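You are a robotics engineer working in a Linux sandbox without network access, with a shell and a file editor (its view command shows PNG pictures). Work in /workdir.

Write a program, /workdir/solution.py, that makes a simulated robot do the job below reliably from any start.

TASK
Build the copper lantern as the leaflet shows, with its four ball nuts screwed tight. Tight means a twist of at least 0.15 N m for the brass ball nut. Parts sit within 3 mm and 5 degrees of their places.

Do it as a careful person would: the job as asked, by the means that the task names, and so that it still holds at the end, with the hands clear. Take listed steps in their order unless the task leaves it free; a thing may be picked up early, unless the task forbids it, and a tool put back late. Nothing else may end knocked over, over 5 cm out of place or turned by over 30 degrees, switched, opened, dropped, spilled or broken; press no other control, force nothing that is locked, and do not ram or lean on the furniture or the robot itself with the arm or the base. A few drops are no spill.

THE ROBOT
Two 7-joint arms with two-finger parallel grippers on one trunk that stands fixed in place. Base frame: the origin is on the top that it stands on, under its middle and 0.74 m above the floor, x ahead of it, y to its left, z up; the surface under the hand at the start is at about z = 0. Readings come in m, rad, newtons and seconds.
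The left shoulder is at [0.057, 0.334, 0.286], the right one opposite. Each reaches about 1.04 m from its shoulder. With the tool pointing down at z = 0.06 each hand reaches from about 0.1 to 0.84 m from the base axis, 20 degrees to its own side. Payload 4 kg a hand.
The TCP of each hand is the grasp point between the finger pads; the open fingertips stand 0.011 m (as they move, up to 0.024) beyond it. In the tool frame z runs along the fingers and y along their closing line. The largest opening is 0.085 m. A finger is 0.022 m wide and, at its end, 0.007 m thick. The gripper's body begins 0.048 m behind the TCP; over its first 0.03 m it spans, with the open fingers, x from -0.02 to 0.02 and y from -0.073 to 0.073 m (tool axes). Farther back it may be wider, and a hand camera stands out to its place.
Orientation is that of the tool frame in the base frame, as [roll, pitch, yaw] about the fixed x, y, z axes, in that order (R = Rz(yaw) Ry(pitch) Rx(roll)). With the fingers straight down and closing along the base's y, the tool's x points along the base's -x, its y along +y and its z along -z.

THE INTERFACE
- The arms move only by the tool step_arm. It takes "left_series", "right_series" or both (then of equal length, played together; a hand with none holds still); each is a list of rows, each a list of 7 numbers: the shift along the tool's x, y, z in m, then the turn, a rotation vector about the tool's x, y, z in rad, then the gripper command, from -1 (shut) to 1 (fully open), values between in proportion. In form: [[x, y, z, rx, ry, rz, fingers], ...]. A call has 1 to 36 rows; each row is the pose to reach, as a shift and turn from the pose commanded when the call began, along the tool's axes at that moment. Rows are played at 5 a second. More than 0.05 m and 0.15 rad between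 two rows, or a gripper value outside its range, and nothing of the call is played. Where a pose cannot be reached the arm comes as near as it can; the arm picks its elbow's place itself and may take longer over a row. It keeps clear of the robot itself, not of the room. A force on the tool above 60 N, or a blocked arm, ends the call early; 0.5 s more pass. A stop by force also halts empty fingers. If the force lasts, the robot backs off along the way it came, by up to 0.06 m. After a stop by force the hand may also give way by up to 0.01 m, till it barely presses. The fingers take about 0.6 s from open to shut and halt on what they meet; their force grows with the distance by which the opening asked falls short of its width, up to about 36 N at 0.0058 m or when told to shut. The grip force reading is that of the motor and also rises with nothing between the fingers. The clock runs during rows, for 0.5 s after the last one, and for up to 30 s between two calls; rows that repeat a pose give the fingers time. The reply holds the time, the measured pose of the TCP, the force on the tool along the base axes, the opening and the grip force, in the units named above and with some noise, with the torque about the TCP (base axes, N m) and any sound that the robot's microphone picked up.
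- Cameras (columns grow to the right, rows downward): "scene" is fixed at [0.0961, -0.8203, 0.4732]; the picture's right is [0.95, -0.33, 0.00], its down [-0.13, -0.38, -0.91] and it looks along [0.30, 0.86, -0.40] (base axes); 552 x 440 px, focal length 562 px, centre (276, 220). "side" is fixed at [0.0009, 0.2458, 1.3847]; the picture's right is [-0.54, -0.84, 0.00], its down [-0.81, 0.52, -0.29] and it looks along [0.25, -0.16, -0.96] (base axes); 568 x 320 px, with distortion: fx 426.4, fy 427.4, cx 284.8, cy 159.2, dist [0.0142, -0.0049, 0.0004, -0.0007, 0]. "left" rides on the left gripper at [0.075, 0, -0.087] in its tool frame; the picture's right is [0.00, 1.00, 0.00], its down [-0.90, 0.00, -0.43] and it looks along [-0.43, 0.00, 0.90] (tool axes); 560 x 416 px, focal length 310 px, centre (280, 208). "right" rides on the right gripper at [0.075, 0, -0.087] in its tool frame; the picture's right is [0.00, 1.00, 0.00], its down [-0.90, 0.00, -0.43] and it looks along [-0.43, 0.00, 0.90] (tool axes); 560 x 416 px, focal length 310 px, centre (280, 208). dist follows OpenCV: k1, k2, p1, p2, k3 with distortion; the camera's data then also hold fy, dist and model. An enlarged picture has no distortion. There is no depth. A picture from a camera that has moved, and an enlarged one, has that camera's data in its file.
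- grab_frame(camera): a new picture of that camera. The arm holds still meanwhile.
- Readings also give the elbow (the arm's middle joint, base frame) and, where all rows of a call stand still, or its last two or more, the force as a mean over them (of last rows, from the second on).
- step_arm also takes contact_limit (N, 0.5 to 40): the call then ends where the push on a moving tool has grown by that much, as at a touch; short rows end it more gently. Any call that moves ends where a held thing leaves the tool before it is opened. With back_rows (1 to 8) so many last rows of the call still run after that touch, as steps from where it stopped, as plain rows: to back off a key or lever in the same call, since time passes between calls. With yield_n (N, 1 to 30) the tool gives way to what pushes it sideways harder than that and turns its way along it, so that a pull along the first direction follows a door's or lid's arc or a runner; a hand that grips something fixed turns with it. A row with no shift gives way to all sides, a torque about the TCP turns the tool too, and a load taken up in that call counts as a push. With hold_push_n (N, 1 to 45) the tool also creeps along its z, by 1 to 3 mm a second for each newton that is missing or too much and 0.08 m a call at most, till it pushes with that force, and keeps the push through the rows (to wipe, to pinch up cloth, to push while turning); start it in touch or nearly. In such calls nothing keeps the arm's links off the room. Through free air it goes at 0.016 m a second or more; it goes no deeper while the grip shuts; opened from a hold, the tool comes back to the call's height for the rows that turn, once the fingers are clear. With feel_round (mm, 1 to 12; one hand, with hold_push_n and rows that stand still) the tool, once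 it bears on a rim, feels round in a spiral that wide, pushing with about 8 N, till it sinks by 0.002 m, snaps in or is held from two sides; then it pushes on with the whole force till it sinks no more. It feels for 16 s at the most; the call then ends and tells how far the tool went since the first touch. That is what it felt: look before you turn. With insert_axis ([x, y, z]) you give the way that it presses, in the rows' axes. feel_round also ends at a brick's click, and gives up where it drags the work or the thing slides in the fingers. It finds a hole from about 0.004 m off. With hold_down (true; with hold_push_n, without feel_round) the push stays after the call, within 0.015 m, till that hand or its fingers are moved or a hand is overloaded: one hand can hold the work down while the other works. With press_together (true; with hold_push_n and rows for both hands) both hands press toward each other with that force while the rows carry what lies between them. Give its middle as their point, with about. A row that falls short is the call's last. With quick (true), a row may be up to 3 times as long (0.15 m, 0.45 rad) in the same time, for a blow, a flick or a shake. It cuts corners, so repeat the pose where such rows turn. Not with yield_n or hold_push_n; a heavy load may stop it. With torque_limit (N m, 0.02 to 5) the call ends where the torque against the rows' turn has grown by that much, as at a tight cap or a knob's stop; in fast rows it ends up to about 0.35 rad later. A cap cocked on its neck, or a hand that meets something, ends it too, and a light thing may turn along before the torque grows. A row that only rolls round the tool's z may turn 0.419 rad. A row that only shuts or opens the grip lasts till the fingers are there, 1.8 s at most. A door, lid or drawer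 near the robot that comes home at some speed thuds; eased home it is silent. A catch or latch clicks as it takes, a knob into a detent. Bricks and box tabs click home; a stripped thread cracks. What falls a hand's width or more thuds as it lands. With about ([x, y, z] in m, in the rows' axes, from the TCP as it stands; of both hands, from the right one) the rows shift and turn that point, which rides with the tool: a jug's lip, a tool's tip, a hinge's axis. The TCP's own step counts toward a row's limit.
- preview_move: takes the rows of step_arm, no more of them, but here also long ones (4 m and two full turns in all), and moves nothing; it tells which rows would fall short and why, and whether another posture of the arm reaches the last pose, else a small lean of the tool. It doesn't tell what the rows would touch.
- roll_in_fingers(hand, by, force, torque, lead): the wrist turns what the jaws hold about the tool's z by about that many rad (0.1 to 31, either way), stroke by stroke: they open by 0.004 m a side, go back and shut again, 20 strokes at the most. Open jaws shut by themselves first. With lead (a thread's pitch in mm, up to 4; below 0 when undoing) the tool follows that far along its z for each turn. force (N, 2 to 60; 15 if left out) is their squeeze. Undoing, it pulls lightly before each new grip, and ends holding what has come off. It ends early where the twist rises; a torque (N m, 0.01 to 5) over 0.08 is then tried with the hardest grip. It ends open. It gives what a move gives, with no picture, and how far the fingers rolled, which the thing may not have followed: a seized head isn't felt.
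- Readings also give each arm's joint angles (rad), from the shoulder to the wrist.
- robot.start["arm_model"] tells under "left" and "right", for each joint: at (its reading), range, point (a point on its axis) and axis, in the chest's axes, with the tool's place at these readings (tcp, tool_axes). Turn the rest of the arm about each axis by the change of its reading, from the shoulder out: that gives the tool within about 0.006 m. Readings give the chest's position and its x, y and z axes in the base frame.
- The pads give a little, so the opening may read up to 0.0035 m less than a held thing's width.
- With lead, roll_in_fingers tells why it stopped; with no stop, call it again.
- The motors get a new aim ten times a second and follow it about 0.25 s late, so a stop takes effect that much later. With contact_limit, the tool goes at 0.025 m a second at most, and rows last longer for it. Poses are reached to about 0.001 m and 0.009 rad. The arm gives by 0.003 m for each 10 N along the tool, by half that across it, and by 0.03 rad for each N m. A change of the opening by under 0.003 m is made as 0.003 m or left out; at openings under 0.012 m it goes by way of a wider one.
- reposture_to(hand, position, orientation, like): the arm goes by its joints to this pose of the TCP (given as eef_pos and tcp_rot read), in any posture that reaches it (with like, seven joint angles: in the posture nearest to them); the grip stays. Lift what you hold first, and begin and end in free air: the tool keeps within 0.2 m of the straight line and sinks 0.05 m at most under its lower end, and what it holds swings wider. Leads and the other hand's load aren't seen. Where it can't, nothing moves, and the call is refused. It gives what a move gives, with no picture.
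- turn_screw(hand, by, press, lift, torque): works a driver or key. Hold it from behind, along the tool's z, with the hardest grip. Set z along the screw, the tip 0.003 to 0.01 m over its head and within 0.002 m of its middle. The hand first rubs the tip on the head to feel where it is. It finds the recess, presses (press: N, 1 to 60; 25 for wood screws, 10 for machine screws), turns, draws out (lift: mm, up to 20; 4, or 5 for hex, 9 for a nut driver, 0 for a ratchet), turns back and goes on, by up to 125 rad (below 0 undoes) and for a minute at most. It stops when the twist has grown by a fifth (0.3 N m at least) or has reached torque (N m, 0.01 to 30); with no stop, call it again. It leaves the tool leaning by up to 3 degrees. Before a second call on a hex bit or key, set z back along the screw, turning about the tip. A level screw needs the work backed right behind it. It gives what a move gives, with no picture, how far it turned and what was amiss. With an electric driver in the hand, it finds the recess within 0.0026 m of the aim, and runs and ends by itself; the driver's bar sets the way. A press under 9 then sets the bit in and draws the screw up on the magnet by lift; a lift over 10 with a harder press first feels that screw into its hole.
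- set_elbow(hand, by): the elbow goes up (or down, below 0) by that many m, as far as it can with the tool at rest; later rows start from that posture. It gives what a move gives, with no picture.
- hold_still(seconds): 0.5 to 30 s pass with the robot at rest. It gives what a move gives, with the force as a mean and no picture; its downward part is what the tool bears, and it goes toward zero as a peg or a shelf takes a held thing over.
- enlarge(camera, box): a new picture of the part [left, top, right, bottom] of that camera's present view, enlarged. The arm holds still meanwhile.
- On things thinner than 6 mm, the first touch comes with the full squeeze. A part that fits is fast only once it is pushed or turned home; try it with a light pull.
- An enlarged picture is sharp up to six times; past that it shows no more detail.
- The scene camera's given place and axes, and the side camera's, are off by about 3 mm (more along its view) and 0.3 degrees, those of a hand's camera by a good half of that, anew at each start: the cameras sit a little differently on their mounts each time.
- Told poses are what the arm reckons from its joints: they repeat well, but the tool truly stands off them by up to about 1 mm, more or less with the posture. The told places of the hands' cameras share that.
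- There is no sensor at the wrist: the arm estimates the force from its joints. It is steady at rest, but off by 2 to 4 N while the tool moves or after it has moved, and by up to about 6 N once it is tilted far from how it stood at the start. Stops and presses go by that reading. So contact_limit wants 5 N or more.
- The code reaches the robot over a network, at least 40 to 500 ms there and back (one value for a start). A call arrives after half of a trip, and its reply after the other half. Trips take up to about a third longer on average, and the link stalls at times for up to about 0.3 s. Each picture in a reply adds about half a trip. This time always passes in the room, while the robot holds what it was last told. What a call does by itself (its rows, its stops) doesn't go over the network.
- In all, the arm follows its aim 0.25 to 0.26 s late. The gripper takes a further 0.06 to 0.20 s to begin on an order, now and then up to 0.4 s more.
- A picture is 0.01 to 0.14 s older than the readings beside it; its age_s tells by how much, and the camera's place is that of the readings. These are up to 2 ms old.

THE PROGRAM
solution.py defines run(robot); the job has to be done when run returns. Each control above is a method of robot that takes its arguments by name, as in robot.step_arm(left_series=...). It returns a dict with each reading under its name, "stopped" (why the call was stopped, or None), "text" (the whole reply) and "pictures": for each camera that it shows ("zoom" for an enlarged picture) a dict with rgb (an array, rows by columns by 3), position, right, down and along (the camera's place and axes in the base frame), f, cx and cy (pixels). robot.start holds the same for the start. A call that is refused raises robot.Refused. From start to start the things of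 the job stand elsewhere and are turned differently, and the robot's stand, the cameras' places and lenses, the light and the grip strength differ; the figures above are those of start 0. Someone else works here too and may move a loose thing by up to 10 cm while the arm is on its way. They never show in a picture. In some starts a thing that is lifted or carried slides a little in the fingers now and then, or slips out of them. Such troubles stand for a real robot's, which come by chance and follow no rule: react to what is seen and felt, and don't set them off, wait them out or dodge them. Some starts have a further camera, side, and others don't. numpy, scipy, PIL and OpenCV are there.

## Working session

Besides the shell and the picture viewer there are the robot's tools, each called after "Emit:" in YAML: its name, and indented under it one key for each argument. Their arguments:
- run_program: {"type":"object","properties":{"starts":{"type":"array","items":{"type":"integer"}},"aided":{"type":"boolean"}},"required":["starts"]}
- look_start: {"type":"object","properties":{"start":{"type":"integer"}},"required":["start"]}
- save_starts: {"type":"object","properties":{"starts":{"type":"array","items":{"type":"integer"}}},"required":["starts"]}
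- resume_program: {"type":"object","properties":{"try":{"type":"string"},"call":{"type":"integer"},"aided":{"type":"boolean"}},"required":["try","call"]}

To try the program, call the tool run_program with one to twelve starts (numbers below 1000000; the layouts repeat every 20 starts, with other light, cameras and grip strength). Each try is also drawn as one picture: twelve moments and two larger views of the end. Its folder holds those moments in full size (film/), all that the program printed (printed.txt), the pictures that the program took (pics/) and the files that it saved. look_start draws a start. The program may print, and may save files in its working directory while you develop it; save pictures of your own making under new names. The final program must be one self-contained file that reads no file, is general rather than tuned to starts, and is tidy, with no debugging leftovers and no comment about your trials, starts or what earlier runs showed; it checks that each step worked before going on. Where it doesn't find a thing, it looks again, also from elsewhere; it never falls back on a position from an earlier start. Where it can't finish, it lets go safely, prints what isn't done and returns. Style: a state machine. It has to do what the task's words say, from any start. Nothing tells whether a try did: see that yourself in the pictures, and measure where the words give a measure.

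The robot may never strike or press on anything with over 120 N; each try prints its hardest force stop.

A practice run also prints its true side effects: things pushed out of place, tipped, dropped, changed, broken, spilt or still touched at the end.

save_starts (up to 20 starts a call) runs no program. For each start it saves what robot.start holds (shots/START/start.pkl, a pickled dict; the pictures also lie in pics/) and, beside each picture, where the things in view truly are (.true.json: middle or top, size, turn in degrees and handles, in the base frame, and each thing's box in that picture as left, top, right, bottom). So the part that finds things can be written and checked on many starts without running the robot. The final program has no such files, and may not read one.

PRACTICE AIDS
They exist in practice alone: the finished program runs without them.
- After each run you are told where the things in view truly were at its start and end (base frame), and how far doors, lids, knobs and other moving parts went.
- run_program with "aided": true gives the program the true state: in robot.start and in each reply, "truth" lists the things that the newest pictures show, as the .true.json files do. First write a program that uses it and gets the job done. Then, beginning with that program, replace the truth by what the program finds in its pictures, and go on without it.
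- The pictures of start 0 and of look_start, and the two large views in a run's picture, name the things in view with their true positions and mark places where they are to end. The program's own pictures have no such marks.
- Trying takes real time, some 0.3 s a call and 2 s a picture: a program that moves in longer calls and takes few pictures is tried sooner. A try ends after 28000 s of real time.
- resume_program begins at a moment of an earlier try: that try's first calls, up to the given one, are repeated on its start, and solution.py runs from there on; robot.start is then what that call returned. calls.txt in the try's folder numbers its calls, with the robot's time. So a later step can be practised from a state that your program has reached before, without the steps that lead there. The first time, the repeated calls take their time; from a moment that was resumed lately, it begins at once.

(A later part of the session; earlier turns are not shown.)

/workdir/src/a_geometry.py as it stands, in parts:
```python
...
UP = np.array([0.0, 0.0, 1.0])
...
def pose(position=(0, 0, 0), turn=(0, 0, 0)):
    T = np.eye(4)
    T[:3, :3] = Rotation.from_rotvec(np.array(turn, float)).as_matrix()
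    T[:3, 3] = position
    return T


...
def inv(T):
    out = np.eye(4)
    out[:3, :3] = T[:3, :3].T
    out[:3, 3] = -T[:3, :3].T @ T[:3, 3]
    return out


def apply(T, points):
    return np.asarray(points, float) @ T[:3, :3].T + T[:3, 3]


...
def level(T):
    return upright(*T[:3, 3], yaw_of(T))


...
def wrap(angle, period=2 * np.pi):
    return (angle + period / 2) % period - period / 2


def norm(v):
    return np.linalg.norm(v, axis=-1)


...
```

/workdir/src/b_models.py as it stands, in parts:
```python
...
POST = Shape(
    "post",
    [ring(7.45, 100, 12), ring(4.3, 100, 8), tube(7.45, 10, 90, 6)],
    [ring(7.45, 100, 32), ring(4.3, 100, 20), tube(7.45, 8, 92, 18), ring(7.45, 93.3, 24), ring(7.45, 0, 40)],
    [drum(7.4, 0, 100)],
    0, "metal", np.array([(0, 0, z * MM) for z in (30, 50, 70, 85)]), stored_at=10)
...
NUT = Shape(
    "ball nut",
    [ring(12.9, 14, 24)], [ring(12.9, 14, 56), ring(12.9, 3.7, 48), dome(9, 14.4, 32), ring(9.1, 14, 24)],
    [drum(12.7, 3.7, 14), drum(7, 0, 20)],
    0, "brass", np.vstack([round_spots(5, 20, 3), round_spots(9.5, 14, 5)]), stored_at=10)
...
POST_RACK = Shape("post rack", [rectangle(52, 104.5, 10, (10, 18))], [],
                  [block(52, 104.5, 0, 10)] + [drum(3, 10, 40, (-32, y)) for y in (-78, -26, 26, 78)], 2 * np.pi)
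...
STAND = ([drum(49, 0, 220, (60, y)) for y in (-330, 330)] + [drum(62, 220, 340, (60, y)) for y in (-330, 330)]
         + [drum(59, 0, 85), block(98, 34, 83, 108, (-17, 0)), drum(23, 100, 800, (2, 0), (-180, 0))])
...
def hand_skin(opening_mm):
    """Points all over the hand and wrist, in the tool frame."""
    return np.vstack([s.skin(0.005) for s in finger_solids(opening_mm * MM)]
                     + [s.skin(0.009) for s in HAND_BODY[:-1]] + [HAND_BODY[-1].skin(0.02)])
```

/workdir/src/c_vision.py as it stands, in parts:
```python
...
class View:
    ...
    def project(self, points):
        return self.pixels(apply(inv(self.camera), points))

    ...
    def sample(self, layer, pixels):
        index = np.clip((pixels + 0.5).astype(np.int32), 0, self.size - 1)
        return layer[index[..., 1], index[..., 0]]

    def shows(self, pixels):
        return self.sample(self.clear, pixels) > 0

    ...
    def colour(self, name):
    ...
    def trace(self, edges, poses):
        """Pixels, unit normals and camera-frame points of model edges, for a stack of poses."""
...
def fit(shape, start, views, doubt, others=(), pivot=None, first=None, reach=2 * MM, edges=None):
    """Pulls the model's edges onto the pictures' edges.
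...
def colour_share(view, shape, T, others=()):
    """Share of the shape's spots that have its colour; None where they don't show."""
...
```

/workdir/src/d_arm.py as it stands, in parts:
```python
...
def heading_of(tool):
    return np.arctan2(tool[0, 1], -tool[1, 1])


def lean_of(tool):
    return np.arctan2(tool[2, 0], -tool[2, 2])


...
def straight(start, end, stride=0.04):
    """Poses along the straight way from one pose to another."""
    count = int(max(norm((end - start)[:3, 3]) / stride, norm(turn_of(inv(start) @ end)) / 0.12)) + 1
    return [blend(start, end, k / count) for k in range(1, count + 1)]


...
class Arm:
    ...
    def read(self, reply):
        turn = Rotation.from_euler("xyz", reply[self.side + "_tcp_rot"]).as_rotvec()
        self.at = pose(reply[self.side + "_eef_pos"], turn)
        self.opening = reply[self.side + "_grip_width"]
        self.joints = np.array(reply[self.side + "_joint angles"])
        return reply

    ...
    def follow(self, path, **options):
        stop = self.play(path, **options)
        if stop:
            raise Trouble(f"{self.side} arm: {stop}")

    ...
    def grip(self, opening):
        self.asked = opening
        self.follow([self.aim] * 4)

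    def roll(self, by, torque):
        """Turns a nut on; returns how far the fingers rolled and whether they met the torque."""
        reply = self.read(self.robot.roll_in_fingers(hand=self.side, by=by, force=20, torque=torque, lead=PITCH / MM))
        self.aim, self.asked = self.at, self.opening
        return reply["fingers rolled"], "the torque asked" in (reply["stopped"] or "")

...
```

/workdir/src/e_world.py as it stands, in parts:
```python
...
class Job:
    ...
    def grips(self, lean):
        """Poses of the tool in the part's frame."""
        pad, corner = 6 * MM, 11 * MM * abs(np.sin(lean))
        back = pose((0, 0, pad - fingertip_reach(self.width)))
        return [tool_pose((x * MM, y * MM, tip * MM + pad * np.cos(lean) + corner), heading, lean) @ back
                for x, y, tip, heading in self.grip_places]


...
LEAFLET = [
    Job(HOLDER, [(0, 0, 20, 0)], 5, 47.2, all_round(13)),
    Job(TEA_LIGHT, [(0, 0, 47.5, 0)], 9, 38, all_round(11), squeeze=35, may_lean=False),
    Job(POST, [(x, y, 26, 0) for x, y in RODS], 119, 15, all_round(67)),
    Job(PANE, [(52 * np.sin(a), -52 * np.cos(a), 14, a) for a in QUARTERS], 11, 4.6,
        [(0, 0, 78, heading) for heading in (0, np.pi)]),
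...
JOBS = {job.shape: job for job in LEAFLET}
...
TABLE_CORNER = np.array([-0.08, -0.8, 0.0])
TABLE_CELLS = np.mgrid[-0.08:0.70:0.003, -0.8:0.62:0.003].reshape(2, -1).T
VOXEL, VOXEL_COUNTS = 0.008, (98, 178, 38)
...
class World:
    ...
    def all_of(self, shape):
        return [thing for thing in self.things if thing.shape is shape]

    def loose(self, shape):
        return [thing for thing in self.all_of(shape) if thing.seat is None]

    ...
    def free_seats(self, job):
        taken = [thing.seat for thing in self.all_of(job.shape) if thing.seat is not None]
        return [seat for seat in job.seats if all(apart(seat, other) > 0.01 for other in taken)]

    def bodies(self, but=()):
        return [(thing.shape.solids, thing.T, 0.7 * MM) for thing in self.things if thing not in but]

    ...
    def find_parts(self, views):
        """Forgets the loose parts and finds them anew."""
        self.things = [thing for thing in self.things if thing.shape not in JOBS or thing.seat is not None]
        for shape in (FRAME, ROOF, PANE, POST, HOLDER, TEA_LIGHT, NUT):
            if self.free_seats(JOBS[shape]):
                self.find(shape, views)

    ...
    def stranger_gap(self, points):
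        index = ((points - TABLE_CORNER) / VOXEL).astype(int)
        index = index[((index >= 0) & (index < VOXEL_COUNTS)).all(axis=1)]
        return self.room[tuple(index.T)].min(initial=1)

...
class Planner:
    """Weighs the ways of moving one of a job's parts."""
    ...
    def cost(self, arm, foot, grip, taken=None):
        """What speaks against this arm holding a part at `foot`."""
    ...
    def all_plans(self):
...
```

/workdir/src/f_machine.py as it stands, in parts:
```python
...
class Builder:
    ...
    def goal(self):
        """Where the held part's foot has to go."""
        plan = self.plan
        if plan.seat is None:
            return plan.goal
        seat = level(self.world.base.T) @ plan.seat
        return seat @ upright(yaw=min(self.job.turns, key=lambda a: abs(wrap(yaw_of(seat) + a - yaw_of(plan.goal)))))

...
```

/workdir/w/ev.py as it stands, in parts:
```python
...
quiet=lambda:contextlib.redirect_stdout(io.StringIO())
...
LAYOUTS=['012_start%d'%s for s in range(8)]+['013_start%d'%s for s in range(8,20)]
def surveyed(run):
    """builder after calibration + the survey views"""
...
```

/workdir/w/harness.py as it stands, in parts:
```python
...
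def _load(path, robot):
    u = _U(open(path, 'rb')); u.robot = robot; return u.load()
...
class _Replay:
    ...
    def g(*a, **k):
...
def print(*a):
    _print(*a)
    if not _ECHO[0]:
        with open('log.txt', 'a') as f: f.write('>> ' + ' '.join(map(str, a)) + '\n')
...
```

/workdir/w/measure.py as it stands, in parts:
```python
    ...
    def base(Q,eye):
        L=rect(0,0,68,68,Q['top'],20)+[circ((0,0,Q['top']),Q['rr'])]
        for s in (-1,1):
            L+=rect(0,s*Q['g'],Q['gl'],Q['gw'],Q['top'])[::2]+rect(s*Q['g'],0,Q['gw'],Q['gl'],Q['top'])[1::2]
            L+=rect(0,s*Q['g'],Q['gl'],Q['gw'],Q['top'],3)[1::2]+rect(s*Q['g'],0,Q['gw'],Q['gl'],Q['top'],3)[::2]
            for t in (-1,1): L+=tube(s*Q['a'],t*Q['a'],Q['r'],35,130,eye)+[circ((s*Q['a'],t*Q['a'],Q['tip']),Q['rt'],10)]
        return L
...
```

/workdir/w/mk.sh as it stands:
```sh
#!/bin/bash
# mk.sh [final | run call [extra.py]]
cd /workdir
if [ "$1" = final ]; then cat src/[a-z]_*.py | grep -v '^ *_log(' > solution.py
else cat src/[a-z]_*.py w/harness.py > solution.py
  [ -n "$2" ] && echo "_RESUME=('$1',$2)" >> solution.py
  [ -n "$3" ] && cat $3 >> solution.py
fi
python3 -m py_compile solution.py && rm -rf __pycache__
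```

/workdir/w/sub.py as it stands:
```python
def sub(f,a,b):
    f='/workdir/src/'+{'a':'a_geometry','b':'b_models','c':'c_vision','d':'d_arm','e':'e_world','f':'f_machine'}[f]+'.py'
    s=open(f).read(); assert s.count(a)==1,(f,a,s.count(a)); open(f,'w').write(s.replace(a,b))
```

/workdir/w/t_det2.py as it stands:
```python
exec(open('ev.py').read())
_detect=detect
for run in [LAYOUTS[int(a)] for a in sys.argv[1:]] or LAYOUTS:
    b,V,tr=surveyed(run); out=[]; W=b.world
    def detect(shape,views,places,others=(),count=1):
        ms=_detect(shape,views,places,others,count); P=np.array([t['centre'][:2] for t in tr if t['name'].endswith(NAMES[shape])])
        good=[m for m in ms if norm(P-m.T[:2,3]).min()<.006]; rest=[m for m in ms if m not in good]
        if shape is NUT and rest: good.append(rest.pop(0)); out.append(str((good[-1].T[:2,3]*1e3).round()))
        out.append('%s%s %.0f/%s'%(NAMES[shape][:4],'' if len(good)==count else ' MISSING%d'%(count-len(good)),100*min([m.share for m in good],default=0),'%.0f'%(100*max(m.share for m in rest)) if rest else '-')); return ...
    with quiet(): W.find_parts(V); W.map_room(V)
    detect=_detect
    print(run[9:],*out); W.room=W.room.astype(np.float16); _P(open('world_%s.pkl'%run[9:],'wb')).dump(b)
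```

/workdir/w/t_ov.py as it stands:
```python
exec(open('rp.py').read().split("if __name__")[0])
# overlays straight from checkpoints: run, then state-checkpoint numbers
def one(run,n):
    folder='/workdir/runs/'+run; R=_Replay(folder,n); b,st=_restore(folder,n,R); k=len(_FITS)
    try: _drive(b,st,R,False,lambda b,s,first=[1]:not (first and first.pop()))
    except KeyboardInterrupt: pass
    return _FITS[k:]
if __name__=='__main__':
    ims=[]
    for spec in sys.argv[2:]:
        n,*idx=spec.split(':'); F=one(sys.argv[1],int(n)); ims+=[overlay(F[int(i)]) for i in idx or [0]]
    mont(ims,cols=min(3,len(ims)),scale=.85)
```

View /workdir/w/a.png

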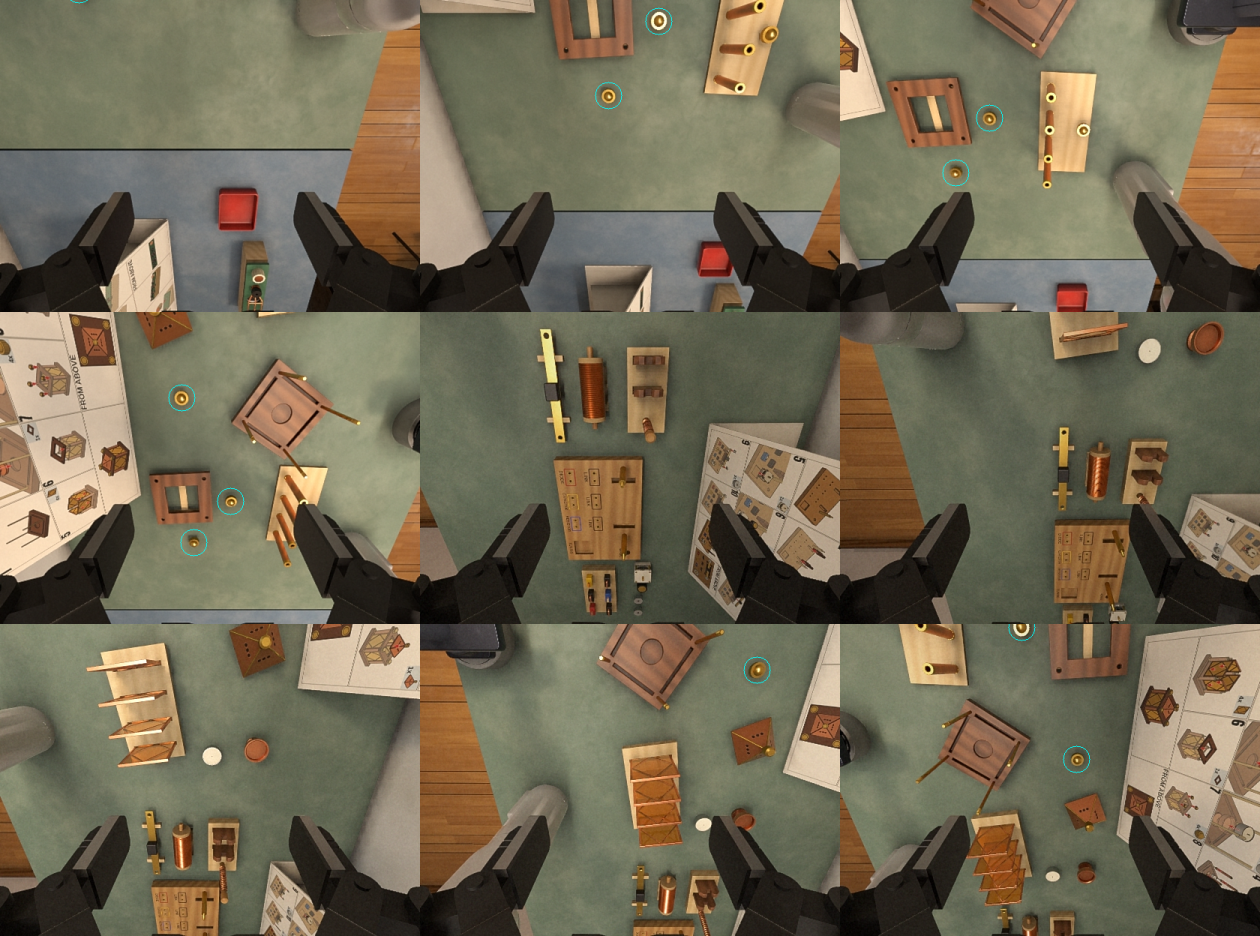

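```bash
cd /workdir/w; cat > t2.py <<'E'
exec(open('ev.py').read())
b,V,tr=surveyed(LAYOUTS[17]); W=b.world
with quiet(): W.find_parts(V)
rack=W.all_of(POST_RACK)[0]
cells=TABLE_CELLS[norm(TABLE_CELLS-rack.T[:2,3])<.13]
for z in (0,.01):
  for m in detect(NUT,V,np.c_[cells,np.full(len(cells),z)],W.bodies(),1)[:2]: print(z,m.share,m.count,apply(inv(rack.T),m.T[:3,3])*1e3)
print([apply(inv(rack.T),t.T[:3,3])*1e3 for t in W.all_of(POST)])
ims=[]
for v in V[1:3]:
    im=v.rgb[...,::-1].copy(); c=v.project(rack.T[:3,3]).astype(int)
    for p in v.trace(POST_RACK.edges,rack.T[None])[0][0]: cv2.circle(im,tuple(p.astype(int)),1,(255,255,0))
    m=(v.colour('brass')*255).astype(np.uint8)[...,None].repeat(3,2)
    for x in (im,m): ims.append(cv2.resize(x[max(c[1]-70,0):max(c[1]-70,0)+140,c[0]-70:c[0]+70],None,fx=2.4,fy=2.4))
cv2.imwrite('a.png',np.hstack(ims))
E
python3 t2.py
```

```text
0 0.69999564 243 [42.87 -0.66  0.53]
0 0.20539962 180 [-21.26  95.05   0.15]
0.01 0.18977177 213 [-24.66  94.31  10.17]
0.01 0.16363542 424 [33.42 28.72 10.15]
[array([-31.94,  25.68,  10.51]), array([-31.98, -26.25,  10.18]), array([-32.01,  77.65,  10.37]), array([-31.97, -78.24,  10.03])]
```

View /workdir/w/a.png

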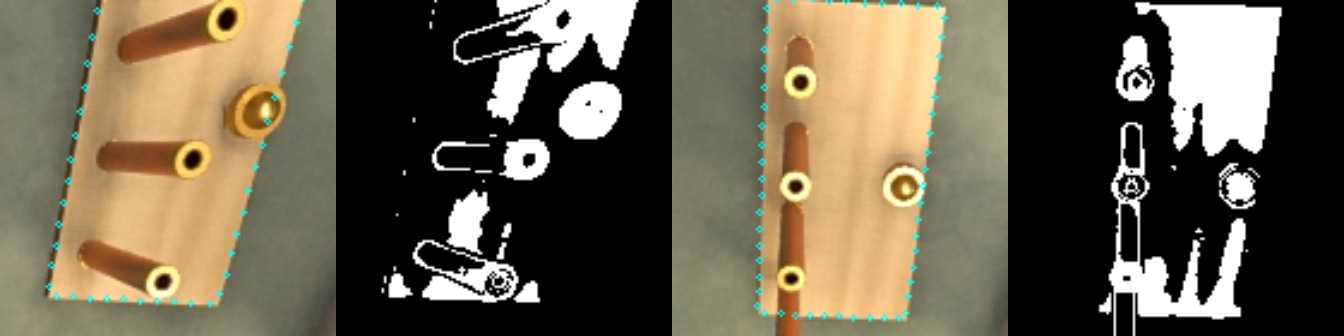

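```bash
cd /workdir/w; cat > t2.py <<'E'
exec(open('ev.py').read())
b,V,tr=surveyed(LAYOUTS[17]); W=b.world
with quiet(): W.find_parts(V)
rack=W.all_of(POST_RACK)[0]; del _FITS[:]
for z in (0,.005,.01):
    T=level(rack.T@pose((.043,0,z)))
    print([colour_share(v,NUT,T,W.bodies()) for v in V])
    m=fit(NUT,T,V[1:4],[.01,.01,.01,.01,.01,1e-6],W.bodies(but=[rack]),reach=.003); print(apply(inv(rack.T),m.T[:3,3])*1e3)
ims=[]
for v in V[1:4]:
    c=v.project(m.T[:3,3]+UP*.01).astype(int); im=cv2.resize(v.rgb[c[1]-25:c[1]+25,c[0]-25:c[0]+25,::-1],None,fx=8,fy=8,interpolation=cv2.INTER_CUBIC); ims.append(im)
cv2.imwrite('a.png',np.hstack(ims))
E
python3 t2.py
```

```text
[None, np.float64(1.0), np.float64(0.5), None, None, None, None, None, None]
  #44 fit ball nut 0.70/298 d [-0.72 -1.32 -2.99] [-2.31  0.2   0.  ]
[41.71 -0.78  2.99]
[None, np.float64(1.0), np.float64(0.5), None, None, None, None, None, None]
  #44 fit ball nut 0.70/298 d [-0.72 -1.37  1.93] [-2.15  0.11  0.  ]
[41.67 -0.78  3.08]
[None, np.float64(0.75), np.float64(0.375), None, None, None, None, None, None]
  #44 fit ball nut 0.48/298 d [-0.57 -1.79 -2.68] [-1.5   0.36  0.  ]
[41.24 -0.65 12.68]
```

View /workdir/w/a.png

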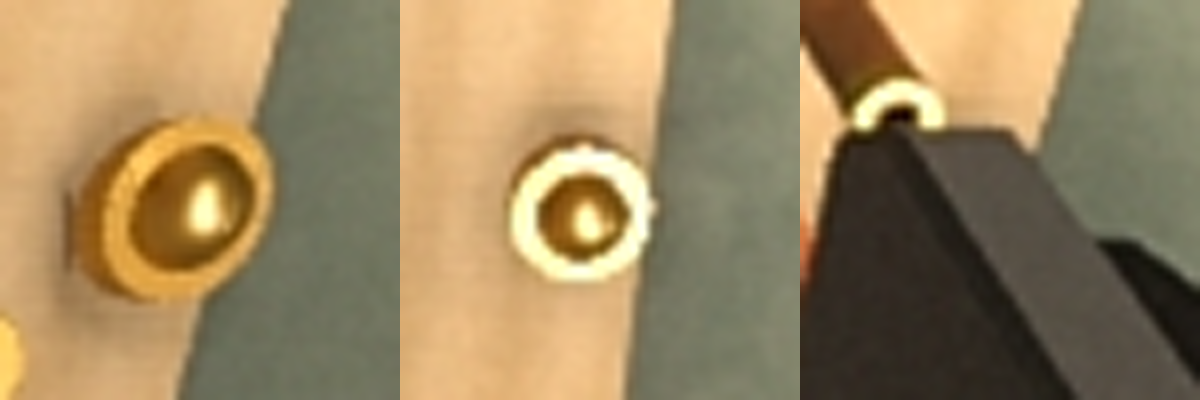

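```bash
cd /workdir/w; python3 - <<'E'
from sub import sub
sub('c','glint = (light > 0.4) & (red > 0.05)','glint = (light > 0.4) & (red > 0.05) | (self.smooth[..., :2].min(axis=2) > 240)')
E
(python3 t_det2.py 0 1 2 3 4 5 6 7 8 9 > o1.txt & python3 t_det2.py 10 11 12 13 14 15 16 17 18 19 > o2.txt; wait); cat o1.txt o2.txt | awk '{print $1,$(NF-1),$NF}' | tr '\n' ';'; grep MISS o?.txt
cat > t_plan.py <<'E'
exec(open('ev.py').read())
for s in sys.argv[1:] or range(20):
    b=_load('world_%s.pkl'%s,None); W=b.world; W.room=W.room.astype(float); out=[]; t0=time.time()
    for job in LEAFLET:
        o=[]
        while W.free_seats(job):
            pl=Planner(W,b.arms,job).all_plans()
            if not pl: o.append('NONE'); th=W.loose(job.shape)[0]; th.seat=W.free_seats(job)[0]; th.T=W.base.T@th.seat; continue
            p=pl[0]; l=np.degrees(lean_of(p.grip)); o.append("%s%.0f%s%s"%(p.arm.side[0],p.cost,'/%.0f'%l if abs(l)>1 else '','(%d)'%len(pl) if len(pl)<4 else ''))
            if p.seat is None: o[-1]+='@'; p.thing.T=p.goal; p.thing.stagings+=1
            else: p.thing.seat=p.seat; p.thing.T=W.base.T@p.seat
        out.append(' '.join(o))
    print(s,' | '.join(out),'%.0fs'%(time.time()-t0))
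E
echo; (python3 t_plan.py 0 1 2 3 4 5 6 7 8 9 > o1.txt & python3 t_plan.py 10 11 12 13 14 15 16 17 18 19 > o2.txt; wait); cat o1.txt o2.txt
```

```text
0 nut 81/36;1 nut 93/29;2 nut 69/32;3 nut 72/38;4 nut 71/35;5 nut 75/30;6 nut 90/39;7 nut 75/36;8 nut 68/35;9 nut 90/38;10 nut 84/38;11 nut 71/38;12 nut 72/42;13 nut 78/41;14 nut 69/34;15 nut 80/42;16 nut 74/37;17 nut 86/35;18 nut 61/42;19 nut 79/36;
0 l0 | r1 | l0 l0 l0 l0 | l1 l1 l1 l0 | l1 | r1 l2 r6/-10@ l2 r8/-20@ r2 | r0 9s
1 l0 | r6/-10@ l1 | l0 r0 l0 l0 | r1 r1 r1/-10(2) r1/-10(1) | l1 | l1 r1 l2 r5@ l2 | r0 4s
2 r0 | l6/10@ l1 | l0 l0 l0 l0 | l1 l1 l1 l0 | l3 | l1 r4 r6/-10@ r2 r50/20@ r2 | r0 11s
3 r1/10 | r2 | r0 r0 l0 l0 | r1 r1(2) r1/-10(2) r1/-10(1) | r1 | l1 r3 l8/-20(2)@ l1 l10/-30(2)@ l2 | r0 5s
4 l0 | r1 | l0 r0 l0 l1 | l0 r1 l1 l0 | l1 | r1 l2 r2 r2 | r0 3s
5 l0 | r1 | l0 l0 r0 l0 | r1 r1 r1(3) r0(1) | r1 | r1 l2 r2 l6 | r0 3s
6 l0 | r1 | r0 l0 l0 r0 | l1 r1 r1(2) r0(1) | r1 | l1 r1 r2 r2 | r0 3s
7 r1 | l1 | l0 l0 l0 l0 | r1 r1 l1 l0 | l1 | l2 r3 r8/-10(1)@ r2 r8/20(1)@ l2 | r0 3s
8 l0 | r1 | l0 l0 l0 l1 | r1 r1 r1(2) r0(1) | l1 | r1 r3 r6/10@ l2 l7/-10@ l2 | r0 7s
9 l0 | r1 | r0 l0 l0 l0 | r0 l1 r1 r0(3) | l1 | r1 r1 r2 r2 | r0 3s
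10 r0 | l1 | l0 r0 l0 l0 | l1 l1 l1(2) r1/-10(1) | l1 | r1 r2 l2 r6/-10@ r2 | l0 3s
11 l0 | l1 | l0 l0 l0 l0 | l1 l1 l1 r0 | l1 | r1 r4 l6/-10@ l2 l6/-20@ l2 | r0 5s
12 r0 | l1 | l0 l0 r0 l0 | r1 r1(3) r1(2) r0(1) | l1 | r2 r2 l2 l2 | r0 2s
13 l0 | r6/10@ l1 | l0 l0 l0 l0 | l1 l0 r1 l0 | r1 | l2 l8/20@ l2 r6/-20@ l2 l9/-20@ l2 | r0 15s
14 l0 | r7/-30@ l1 | l0 l0 l0 l0 | l1(2) r2/10(1) r2/-10(2) r1/-10(1) | l2 | l2 r2 l2 l4 | r0 3s
15 r0 | r1 | l0 l0 l0 l0 | r1 r1 r1(3) r0(2) | l1 | l1 r2 r2 r2 | r0 3s
16 r0 | r1 | l0 l0 l0 l0 | r1 l1 r1 r0(1) | r1 | r1 l2 l3 r3 | r0 3s
17 r0 | r1 | r0 l0 r0 r1 | r1 r1 r1 l0 | l1 | l2 r2 l2 r3 | r0 3s
18 r0 | r1 | r0 r0 l0 l0 | r1 r1 r1 r0(1) | l1 | r1 r1 l2 r6/10@ r2 | l0 3s
19 r0 | l1 | l0 l0 l0 l0 | l0 r1 r1 l0 | l1 | r1 l1 r2 l7 | r0 4s
```

```bash
cd /workdir/w; cat > t2.py <<'E'
exec(open('ev.py').read())
s=int(sys.argv[1]); b=_load('world_%d.pkl'%s,None); W=b.world; W.room=W.room.astype(float)
h=(W.room<0).sum(2)*VOXEL; im=cv2.applyColorMap(np.clip(h/.3*255,0,255).astype(np.uint8),cv2.COLORMAP_JET); im=cv2.resize(im,None,fx=4,fy=4,interpolation=0)
for th in W.things: cv2.polylines(im,[cv2.convexHull(((th.corners-TABLE_CORNER)[:,1::-1]/VOXEL*4).astype(np.int32))],True,(255,255,255))
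for x in STAND: cv2.polylines(im,[cv2.convexHull(((x.corners-TABLE_CORNER)[:,1::-1]/VOXEL*4).astype(np.int32))],True,(0,255,0))
p=cv2.imread('/workdir/runs/%s/pics/'%LAYOUTS[s]+sorted(os.listdir('/workdir/runs/%s/pics'%LAYOUTS[s]))[0]) if 0 else _Replay('/workdir/runs/'+LAYOUTS[s],0).start['pictures']['scene']['rgb'][...,::-1]
cv2.imwrite('a.png',np.hstack([im[::-1,::-1],cv2.resize(p,(492,392))]))
th=min(W.loose(NUT),key=lambda t:norm(t.T[:2,3]-[float(a) for a in sys.argv[2:4]])); P=Planner(W,b.arms,JOBS[NUT])
for lean in np.radians([0,10,-10,20,-20,30,-30,40,-40]):
    print(round(np.degrees(lean)),[('%.0f'%min(P.cost(arm,th.T,x,th) for x in JOBS[NUT].grips(lean))) for arm in b.arms],'%.0f'%(1e3*max(W.stranger_gap(apply(th.T@x,hand_skin(41))) for x in JOBS[NUT].grips(lean))))
E
python3 t2.py 2 .526 .083
```

```text
0 ['42', '43'] -20
10 ['63', '63'] -36
-10 ['11', '11'] 4
20 ['42', '42'] -20
-20 ['42', '42'] 20
30 ['11', '11'] 4
-30 ['11', '2'] 28
40 ['12', '6'] 28
-40 ['11', '3'] 28
```

View /workdir/w/a.png

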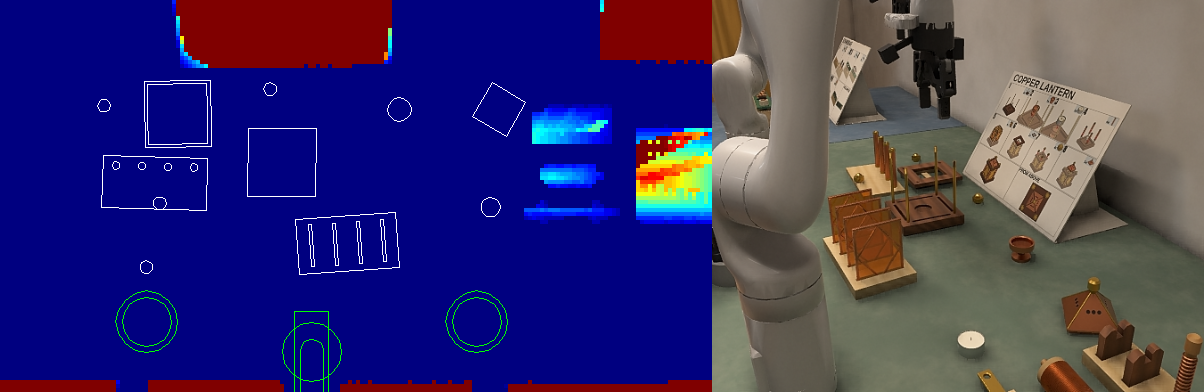

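```bash
cd /workdir/w; cat > t2.py <<'E'
exec(open('ev.py').read())
for s in (2,3,7,10,14,17):
    b,V,tr=surveyed(LAYOUTS[s]); W=_load('world_%d.pkl'%s,None).world
    full=(W.room<0)[...,-1]; full[:55]=0; lab,n=ndimage.label(full); k=lab[-1,np.argmin(np.abs(TABLE_CORNER[1]+VOXEL*np.arange(178)-W.base.T[1,3]))]
    ys=np.where((lab==k).any(0))[0]; ys=ys[len(ys)//4:-len(ys)//4]; xs=(lab==k).argmax(0)[ys]; a=np.polyfit(TABLE_CORNER[1]+VOXEL*(ys+.5),TABLE_CORNER[0]+VOXEL*xs,1)
    Y,S=np.meshgrid(TABLE_CORNER[1]+VOXEL*np.linspace(ys[0],ys[-1],80),np.linspace(.02,.2,80)); best=[]
    for dx in np.arange(-.02,.021,.003):
      for t in np.radians(np.arange(10,55,1.5)):
        P=np.stack([np.polyval(a,Y)+dx+S*np.sin(t),Y,S*np.cos(t)],-1).reshape(-1,3); G=[]
        for v in V:
            px=v.project(P); ok=v.shows(px)
            if ok.mean()>.4: G.append((v.sample(v.smooth[...,1],px),ok))
        c=[np.corrcoef(g[o&p],h[o&p])[0,1] for (g,o),(h,p) in itertools.combinations(G,2) if (o&p).mean()>.25]
        best.append((np.mean(c) if c else 0,dx*1e3,np.degrees(t)))
    print(s,a,np.array(max(best)))
E
python3 t2.py
```

```text
2 [-0.01  0.57] [ 0.97 -2.   29.5 ]
3 [-0.17  0.47] [ 0.75  1.   28.  ]
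7 [0.   0.53] [ 0.94 -2.   31.  ]
10 [0.03 0.51] [ 0.94 -5.   31.  ]
14 [0.28 0.61] [ 0.4 19.  44.5]
17 [0.   0.58] [ 0.96 -2.   29.5 ]
```

```bash
cd /workdir; cat > w/x_torque.py <<'E'
def _experiment(b,state,robot):
    arm=b.plan.arm; s=arm.side; g=b.goal()
    def nut():
        r=robot.enlarge(camera=s,box=[0,0,560,416]); out=[]
        for nm in ('nut','base'):
            t=min((t for t in r['truth'] if t['name'].endswith(nm)),key=lambda t:norm(np.array(t['centre'])-g[:3,3]),default=None); out.append(t and (t['yaw'],t['foot_top_z'][0]))
        return out
    def torque(n=5):
        v=[arm.read(robot.hold_still(seconds=.5))[s+'_torque'][2] for _ in range(n)]; return '%.3f+-%.3f'%(np.mean(v),np.std(v))
    print('start',nut()); total=0
    while total<35.5:
        d,t=arm.roll(min(31,36-total),.3); total+=d; print('rolled',total,t)
    print(nut(),'open',torque(),'wrist',arm.joints[6])
    arm.follow(straight(arm.aim,arm.aim@pose(turn=(0,0,-1.4)))+[arm.aim@pose(turn=(0,0,-1.4))]*3)
    arm.grip(0); y0=heading_of(arm.at); print('shut',torque(),nut())
    for k in range(14):
        step=.3 if k<4 else .15
        T=arm.aim@pose((0,0,step/6.28e3),(0,0,step)); arm.follow(straight(arm.aim,T)+[T]*3)
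        print('%.0f'%np.degrees(wrap(y0-heading_of(arm.at))),torque(),nut())
    arm.grip(.04); print('open',torque(),nut())
E
w/mk.sh 012_start0 458 w/x_torque.py
```

```text
(no output)
```

Emit:
resume_program:
  try: "012_start0"
  call: 458
  aided: true

```text
start 0: the program ran to its end; ended at 1205 s after 123 calls; force stops 0; side effects: none; picture: runs/014_start0/film.png
truly, at the start (base frame, m): lantern base middle [0.329, 0.056, 0.073], turned 99.0 degrees; copper candle holder middle [0.145, -0.097, 0.018], turned -161.0 degrees; white tea light middle [0.454, -0.17, 0.01], turned -106.0 degrees; copper post middle [0.315, 0.357, 0.06], turned -74.0 degrees; amber pane middle [0.323, -0.072, 0.061], turned 5.0 degrees; copper post middle [0.329, 0.307, 0.06], turned -74.0 degrees; amber pane middle [0.327, -0.12, 0.061], turned 5.0 degrees; copper post middle [0.344, 0.257, 0.06], turned -74.0 degrees; amber pane middle [0.331, -0.167, 0.061], turned 5.0 degrees; copper post middle [0.359, 0.207, 0.06], turned -74.0 degrees; amber pane middle [0.335, -0.215, 0.061], turned 5.0 degrees; walnut top frame middle [0.483, 0.249, 0.017], turned -92.0 degrees; copper pyramid roof middle [0.362, -0.366, 0.037], turned -163.0 degrees; brass ball nut middle [0.173, 0.088, 0.012], turned 20.0 degrees; brass ball nut middle [0.369, 0.425, 0.012], turned -49.0 degrees; brass ball nut middle [0.152, 0.288, 0.012], turned -127.0 degrees
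truly, at the end (base frame, m): lantern base middle [0.33, 0.058, 0.073], turned 99.0 degrees; copper candle holder middle [0.329, 0.058, 0.038], turned -171.0 degrees; white tea light middle [0.329, 0.059, 0.057], turned -113.0 degrees; copper post middle [0.286, -0.001, 0.076], turned -80.0 degrees; amber pane middle [0.337, 0.007, 0.069], turned 9.0 degrees; copper post middle [0.389, 0.015, 0.076], turned -80.0 degrees; amber pane middle [0.381, 0.066, 0.069], turned -82.0 degrees; copper post middle [0.271, 0.101, 0.076], turned -81.0 degrees; amber pane middle [0.322, 0.109, 0.069], turned 9.0 degrees; copper post middle [0.373, 0.117, 0.076], turned -81.0 degrees; amber pane middle [0.279, 0.05, 0.069], turned -81.0 degrees; walnut top frame middle [0.329, 0.058, 0.131], turned -81.0 degrees; copper pyramid roof middle [0.362, -0.366, 0.037], turned -163.0 degrees; brass ball nut middle [0.374, 0.117, 0.148], turned -24.0 degrees; brass ball nut middle [0.369, 0.425, 0.012], turned -49.0 degrees; brass ball nut middle [0.152, 0.288, 0.012], turned -127.0 degrees
start [(12.0, 0.142), (99.0, 0.0)]
rolled 15.882 False
rolled 31.59 False
rolled 36.006 False
[(107.0, 0.136), (99.0, 0.0)] open -0.050+-0.000 wrist -1.395
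shut -0.238+-0.007 [(106.0, 0.136), (99.0, 0.0)]
17 -0.186+-0.008 [(89.0, 0.136), (99.0, 0.0)]
34 -0.226+-0.005 [(72.0, 0.136), (99.0, 0.0)]
51 -0.148+-0.004 [(54.0, 0.136), (99.0, 0.0)]
68 -0.184+-0.005 [(36.0, 0.136), (99.0, 0.0)]
77 -0.138+-0.007 [(27.0, 0.136), (99.0, 0.0)]
86 -0.004+-0.008 [(18.0, 0.136), (99.0, 0.0)]
94 -0.172+-0.010 [(10.0, 0.136), (99.0, 0.0)]
103 -0.086+-0.005 [(1.0, 0.136), (99.0, 0.0)]
111 -0.260+-0.009 [(-8.0, 0.136), (99.0, 0.0)]
120 -0.074+-0.048 [(-16.0, 0.136), (99.0, 0.0)]
128 -0.072+-0.048 [(-19.0, 0.136), (99.0, 0.0)]
137 -0.168+-0.020 [(-20.0, 0.136), (99.0, 0.0)]
146 -0.080+-0.027 [(-20.0, 0.136), (99.0, 0.0)]
154 -0.070+-0.034 [(-24.0, 0.136), (99.0, 0.0)]
open -0.230+-0.000 [(-24.0, 0.136), (99.0, 0.0)]
```

```bash
cd /workdir; cat > w/x_torque.py <<'E'
def _experiment(b,state,robot):
    arm=b.plan.arm; s=arm.side; g=b.goal()
    def nut():
        r=robot.enlarge(camera=s,box=[0,0,560,416]); out=[]
        for nm in ('nut','base'):
            t=min((t for t in r['truth'] if t['name'].endswith(nm)),key=lambda t:norm(np.array(t['centre'])-g[:3,3]),default=None); out.append(t and t['yaw'])
        return out
    total=0
    while total<35.5:
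        d,t=arm.roll(min(31,36-total),.3); total+=d
    for tq in (.06,.06,.1,.1,.15,.15,.2,.2,.25,.3,.3,.4,.5,.7):
        r=arm.read(robot.roll_in_fingers(hand=s,by=2.6,force=20,torque=tq,lead=1.0)); print(tq,r['fingers rolled'],r['strokes'],(r['stopped'] or '')[:60],nut())
E
w/mk.sh 012_start0 458 w/x_torque.py
```

```text
(no output)
```

Emit:
resume_program:
  try: "012_start0"
  call: 458
  aided: true

```text
start 0: the program ran to its end; ended at 1275 s after 31 calls; force stops 0; side effects: none; picture: runs/015_start0/film.png
truly, at the start (base frame, m): lantern base middle [0.329, 0.056, 0.073], turned 99.0 degrees; copper candle holder middle [0.145, -0.097, 0.018], turned -161.0 degrees; white tea light middle [0.454, -0.17, 0.01], turned -106.0 degrees; copper post middle [0.315, 0.357, 0.06], turned -74.0 degrees; amber pane middle [0.323, -0.072, 0.061], turned 5.0 degrees; copper post middle [0.329, 0.307, 0.06], turned -74.0 degrees; amber pane middle [0.327, -0.12, 0.061], turned 5.0 degrees; copper post middle [0.344, 0.257, 0.06], turned -74.0 degrees; amber pane middle [0.331, -0.167, 0.061], turned 5.0 degrees; copper post middle [0.359, 0.207, 0.06], turned -74.0 degrees; amber pane middle [0.335, -0.215, 0.061], turned 5.0 degrees; walnut top frame middle [0.483, 0.249, 0.017], turned -92.0 degrees; copper pyramid roof middle [0.362, -0.366, 0.037], turned -163.0 degrees; brass ball nut middle [0.173, 0.088, 0.012], turned 20.0 degrees; brass ball nut middle [0.369, 0.425, 0.012], turned -49.0 degrees; brass ball nut middle [0.152, 0.288, 0.012], turned -127.0 degrees
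truly, at the end (base frame, m): lantern base middle [0.33, 0.059, 0.073], turned 99.0 degrees; copper candle holder middle [0.329, 0.059, 0.038], turned -171.0 degrees; white tea light middle [0.329, 0.06, 0.057], turned -113.0 degrees; copper post middle [0.286, 0.0, 0.076], turned -79.0 degrees; amber pane middle [0.338, 0.007, 0.069], turned 9.0 degrees; copper post middle [0.389, 0.016, 0.076], turned -80.0 degrees; amber pane middle [0.381, 0.067, 0.069], turned -81.0 degrees; copper post middle [0.27, 0.101, 0.076], turned -80.0 degrees; amber pane middle [0.322, 0.11, 0.069], turned 9.0 degrees; copper post middle [0.373, 0.118, 0.076], turned -81.0 degrees; amber pane middle [0.279, 0.051, 0.069], turned -81.0 degrees; walnut top frame middle [0.329, 0.059, 0.131], turned -81.0 degrees; copper pyramid roof middle [0.362, -0.366, 0.037], turned -163.0 degrees; brass ball nut middle [0.373, 0.118, 0.148], turned -28.0 degrees; brass ball nut middle [0.369, 0.425, 0.012], turned -49.0 degrees; brass ball nut middle [0.152, 0.288, 0.012], turned -127.0 degrees
0.06 1.274 3 the twist at the wrist rose to the torque asked for [14.0, 99.0]
0.06 0.035 2 the twist at the wrist rose to the torque asked for [12.0, 99.0]
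0.1 0.035 2 the twist at the wrist rose to the torque asked for [6.0, 99.0]
0.1 0.035 2 the twist at the wrist rose to the torque asked for [3.0, 99.0]
0.15 0.035 2 the twist at the wrist rose to the torque asked for [-6.0, 99.0]
0.15 0.035 2 the twist at the wrist rose to the torque asked for [-7.0, 99.0]
0.2 0.017 2 the twist at the wrist rose to the torque asked for [-12.0, 99.0]
0.2 0.035 2 the twist at the wrist rose to the torque asked for [-14.0, 99.0]
0.25 0.035 2 the twist at the wrist rose to the torque asked for [-19.0, 99.0]
0.3 0.017 2 the twist at the wrist rose to the torque asked for [-23.0, 99.0]
0.3 0.035 2 the twist at the wrist rose to the torque asked for [-25.0, 99.0]
0.4 2.601 3  [-26.0, 99.0]
0.5 2.601 2  [-27.0, 99.0]
0.7 2.601 2  [-28.0, 99.0]
```

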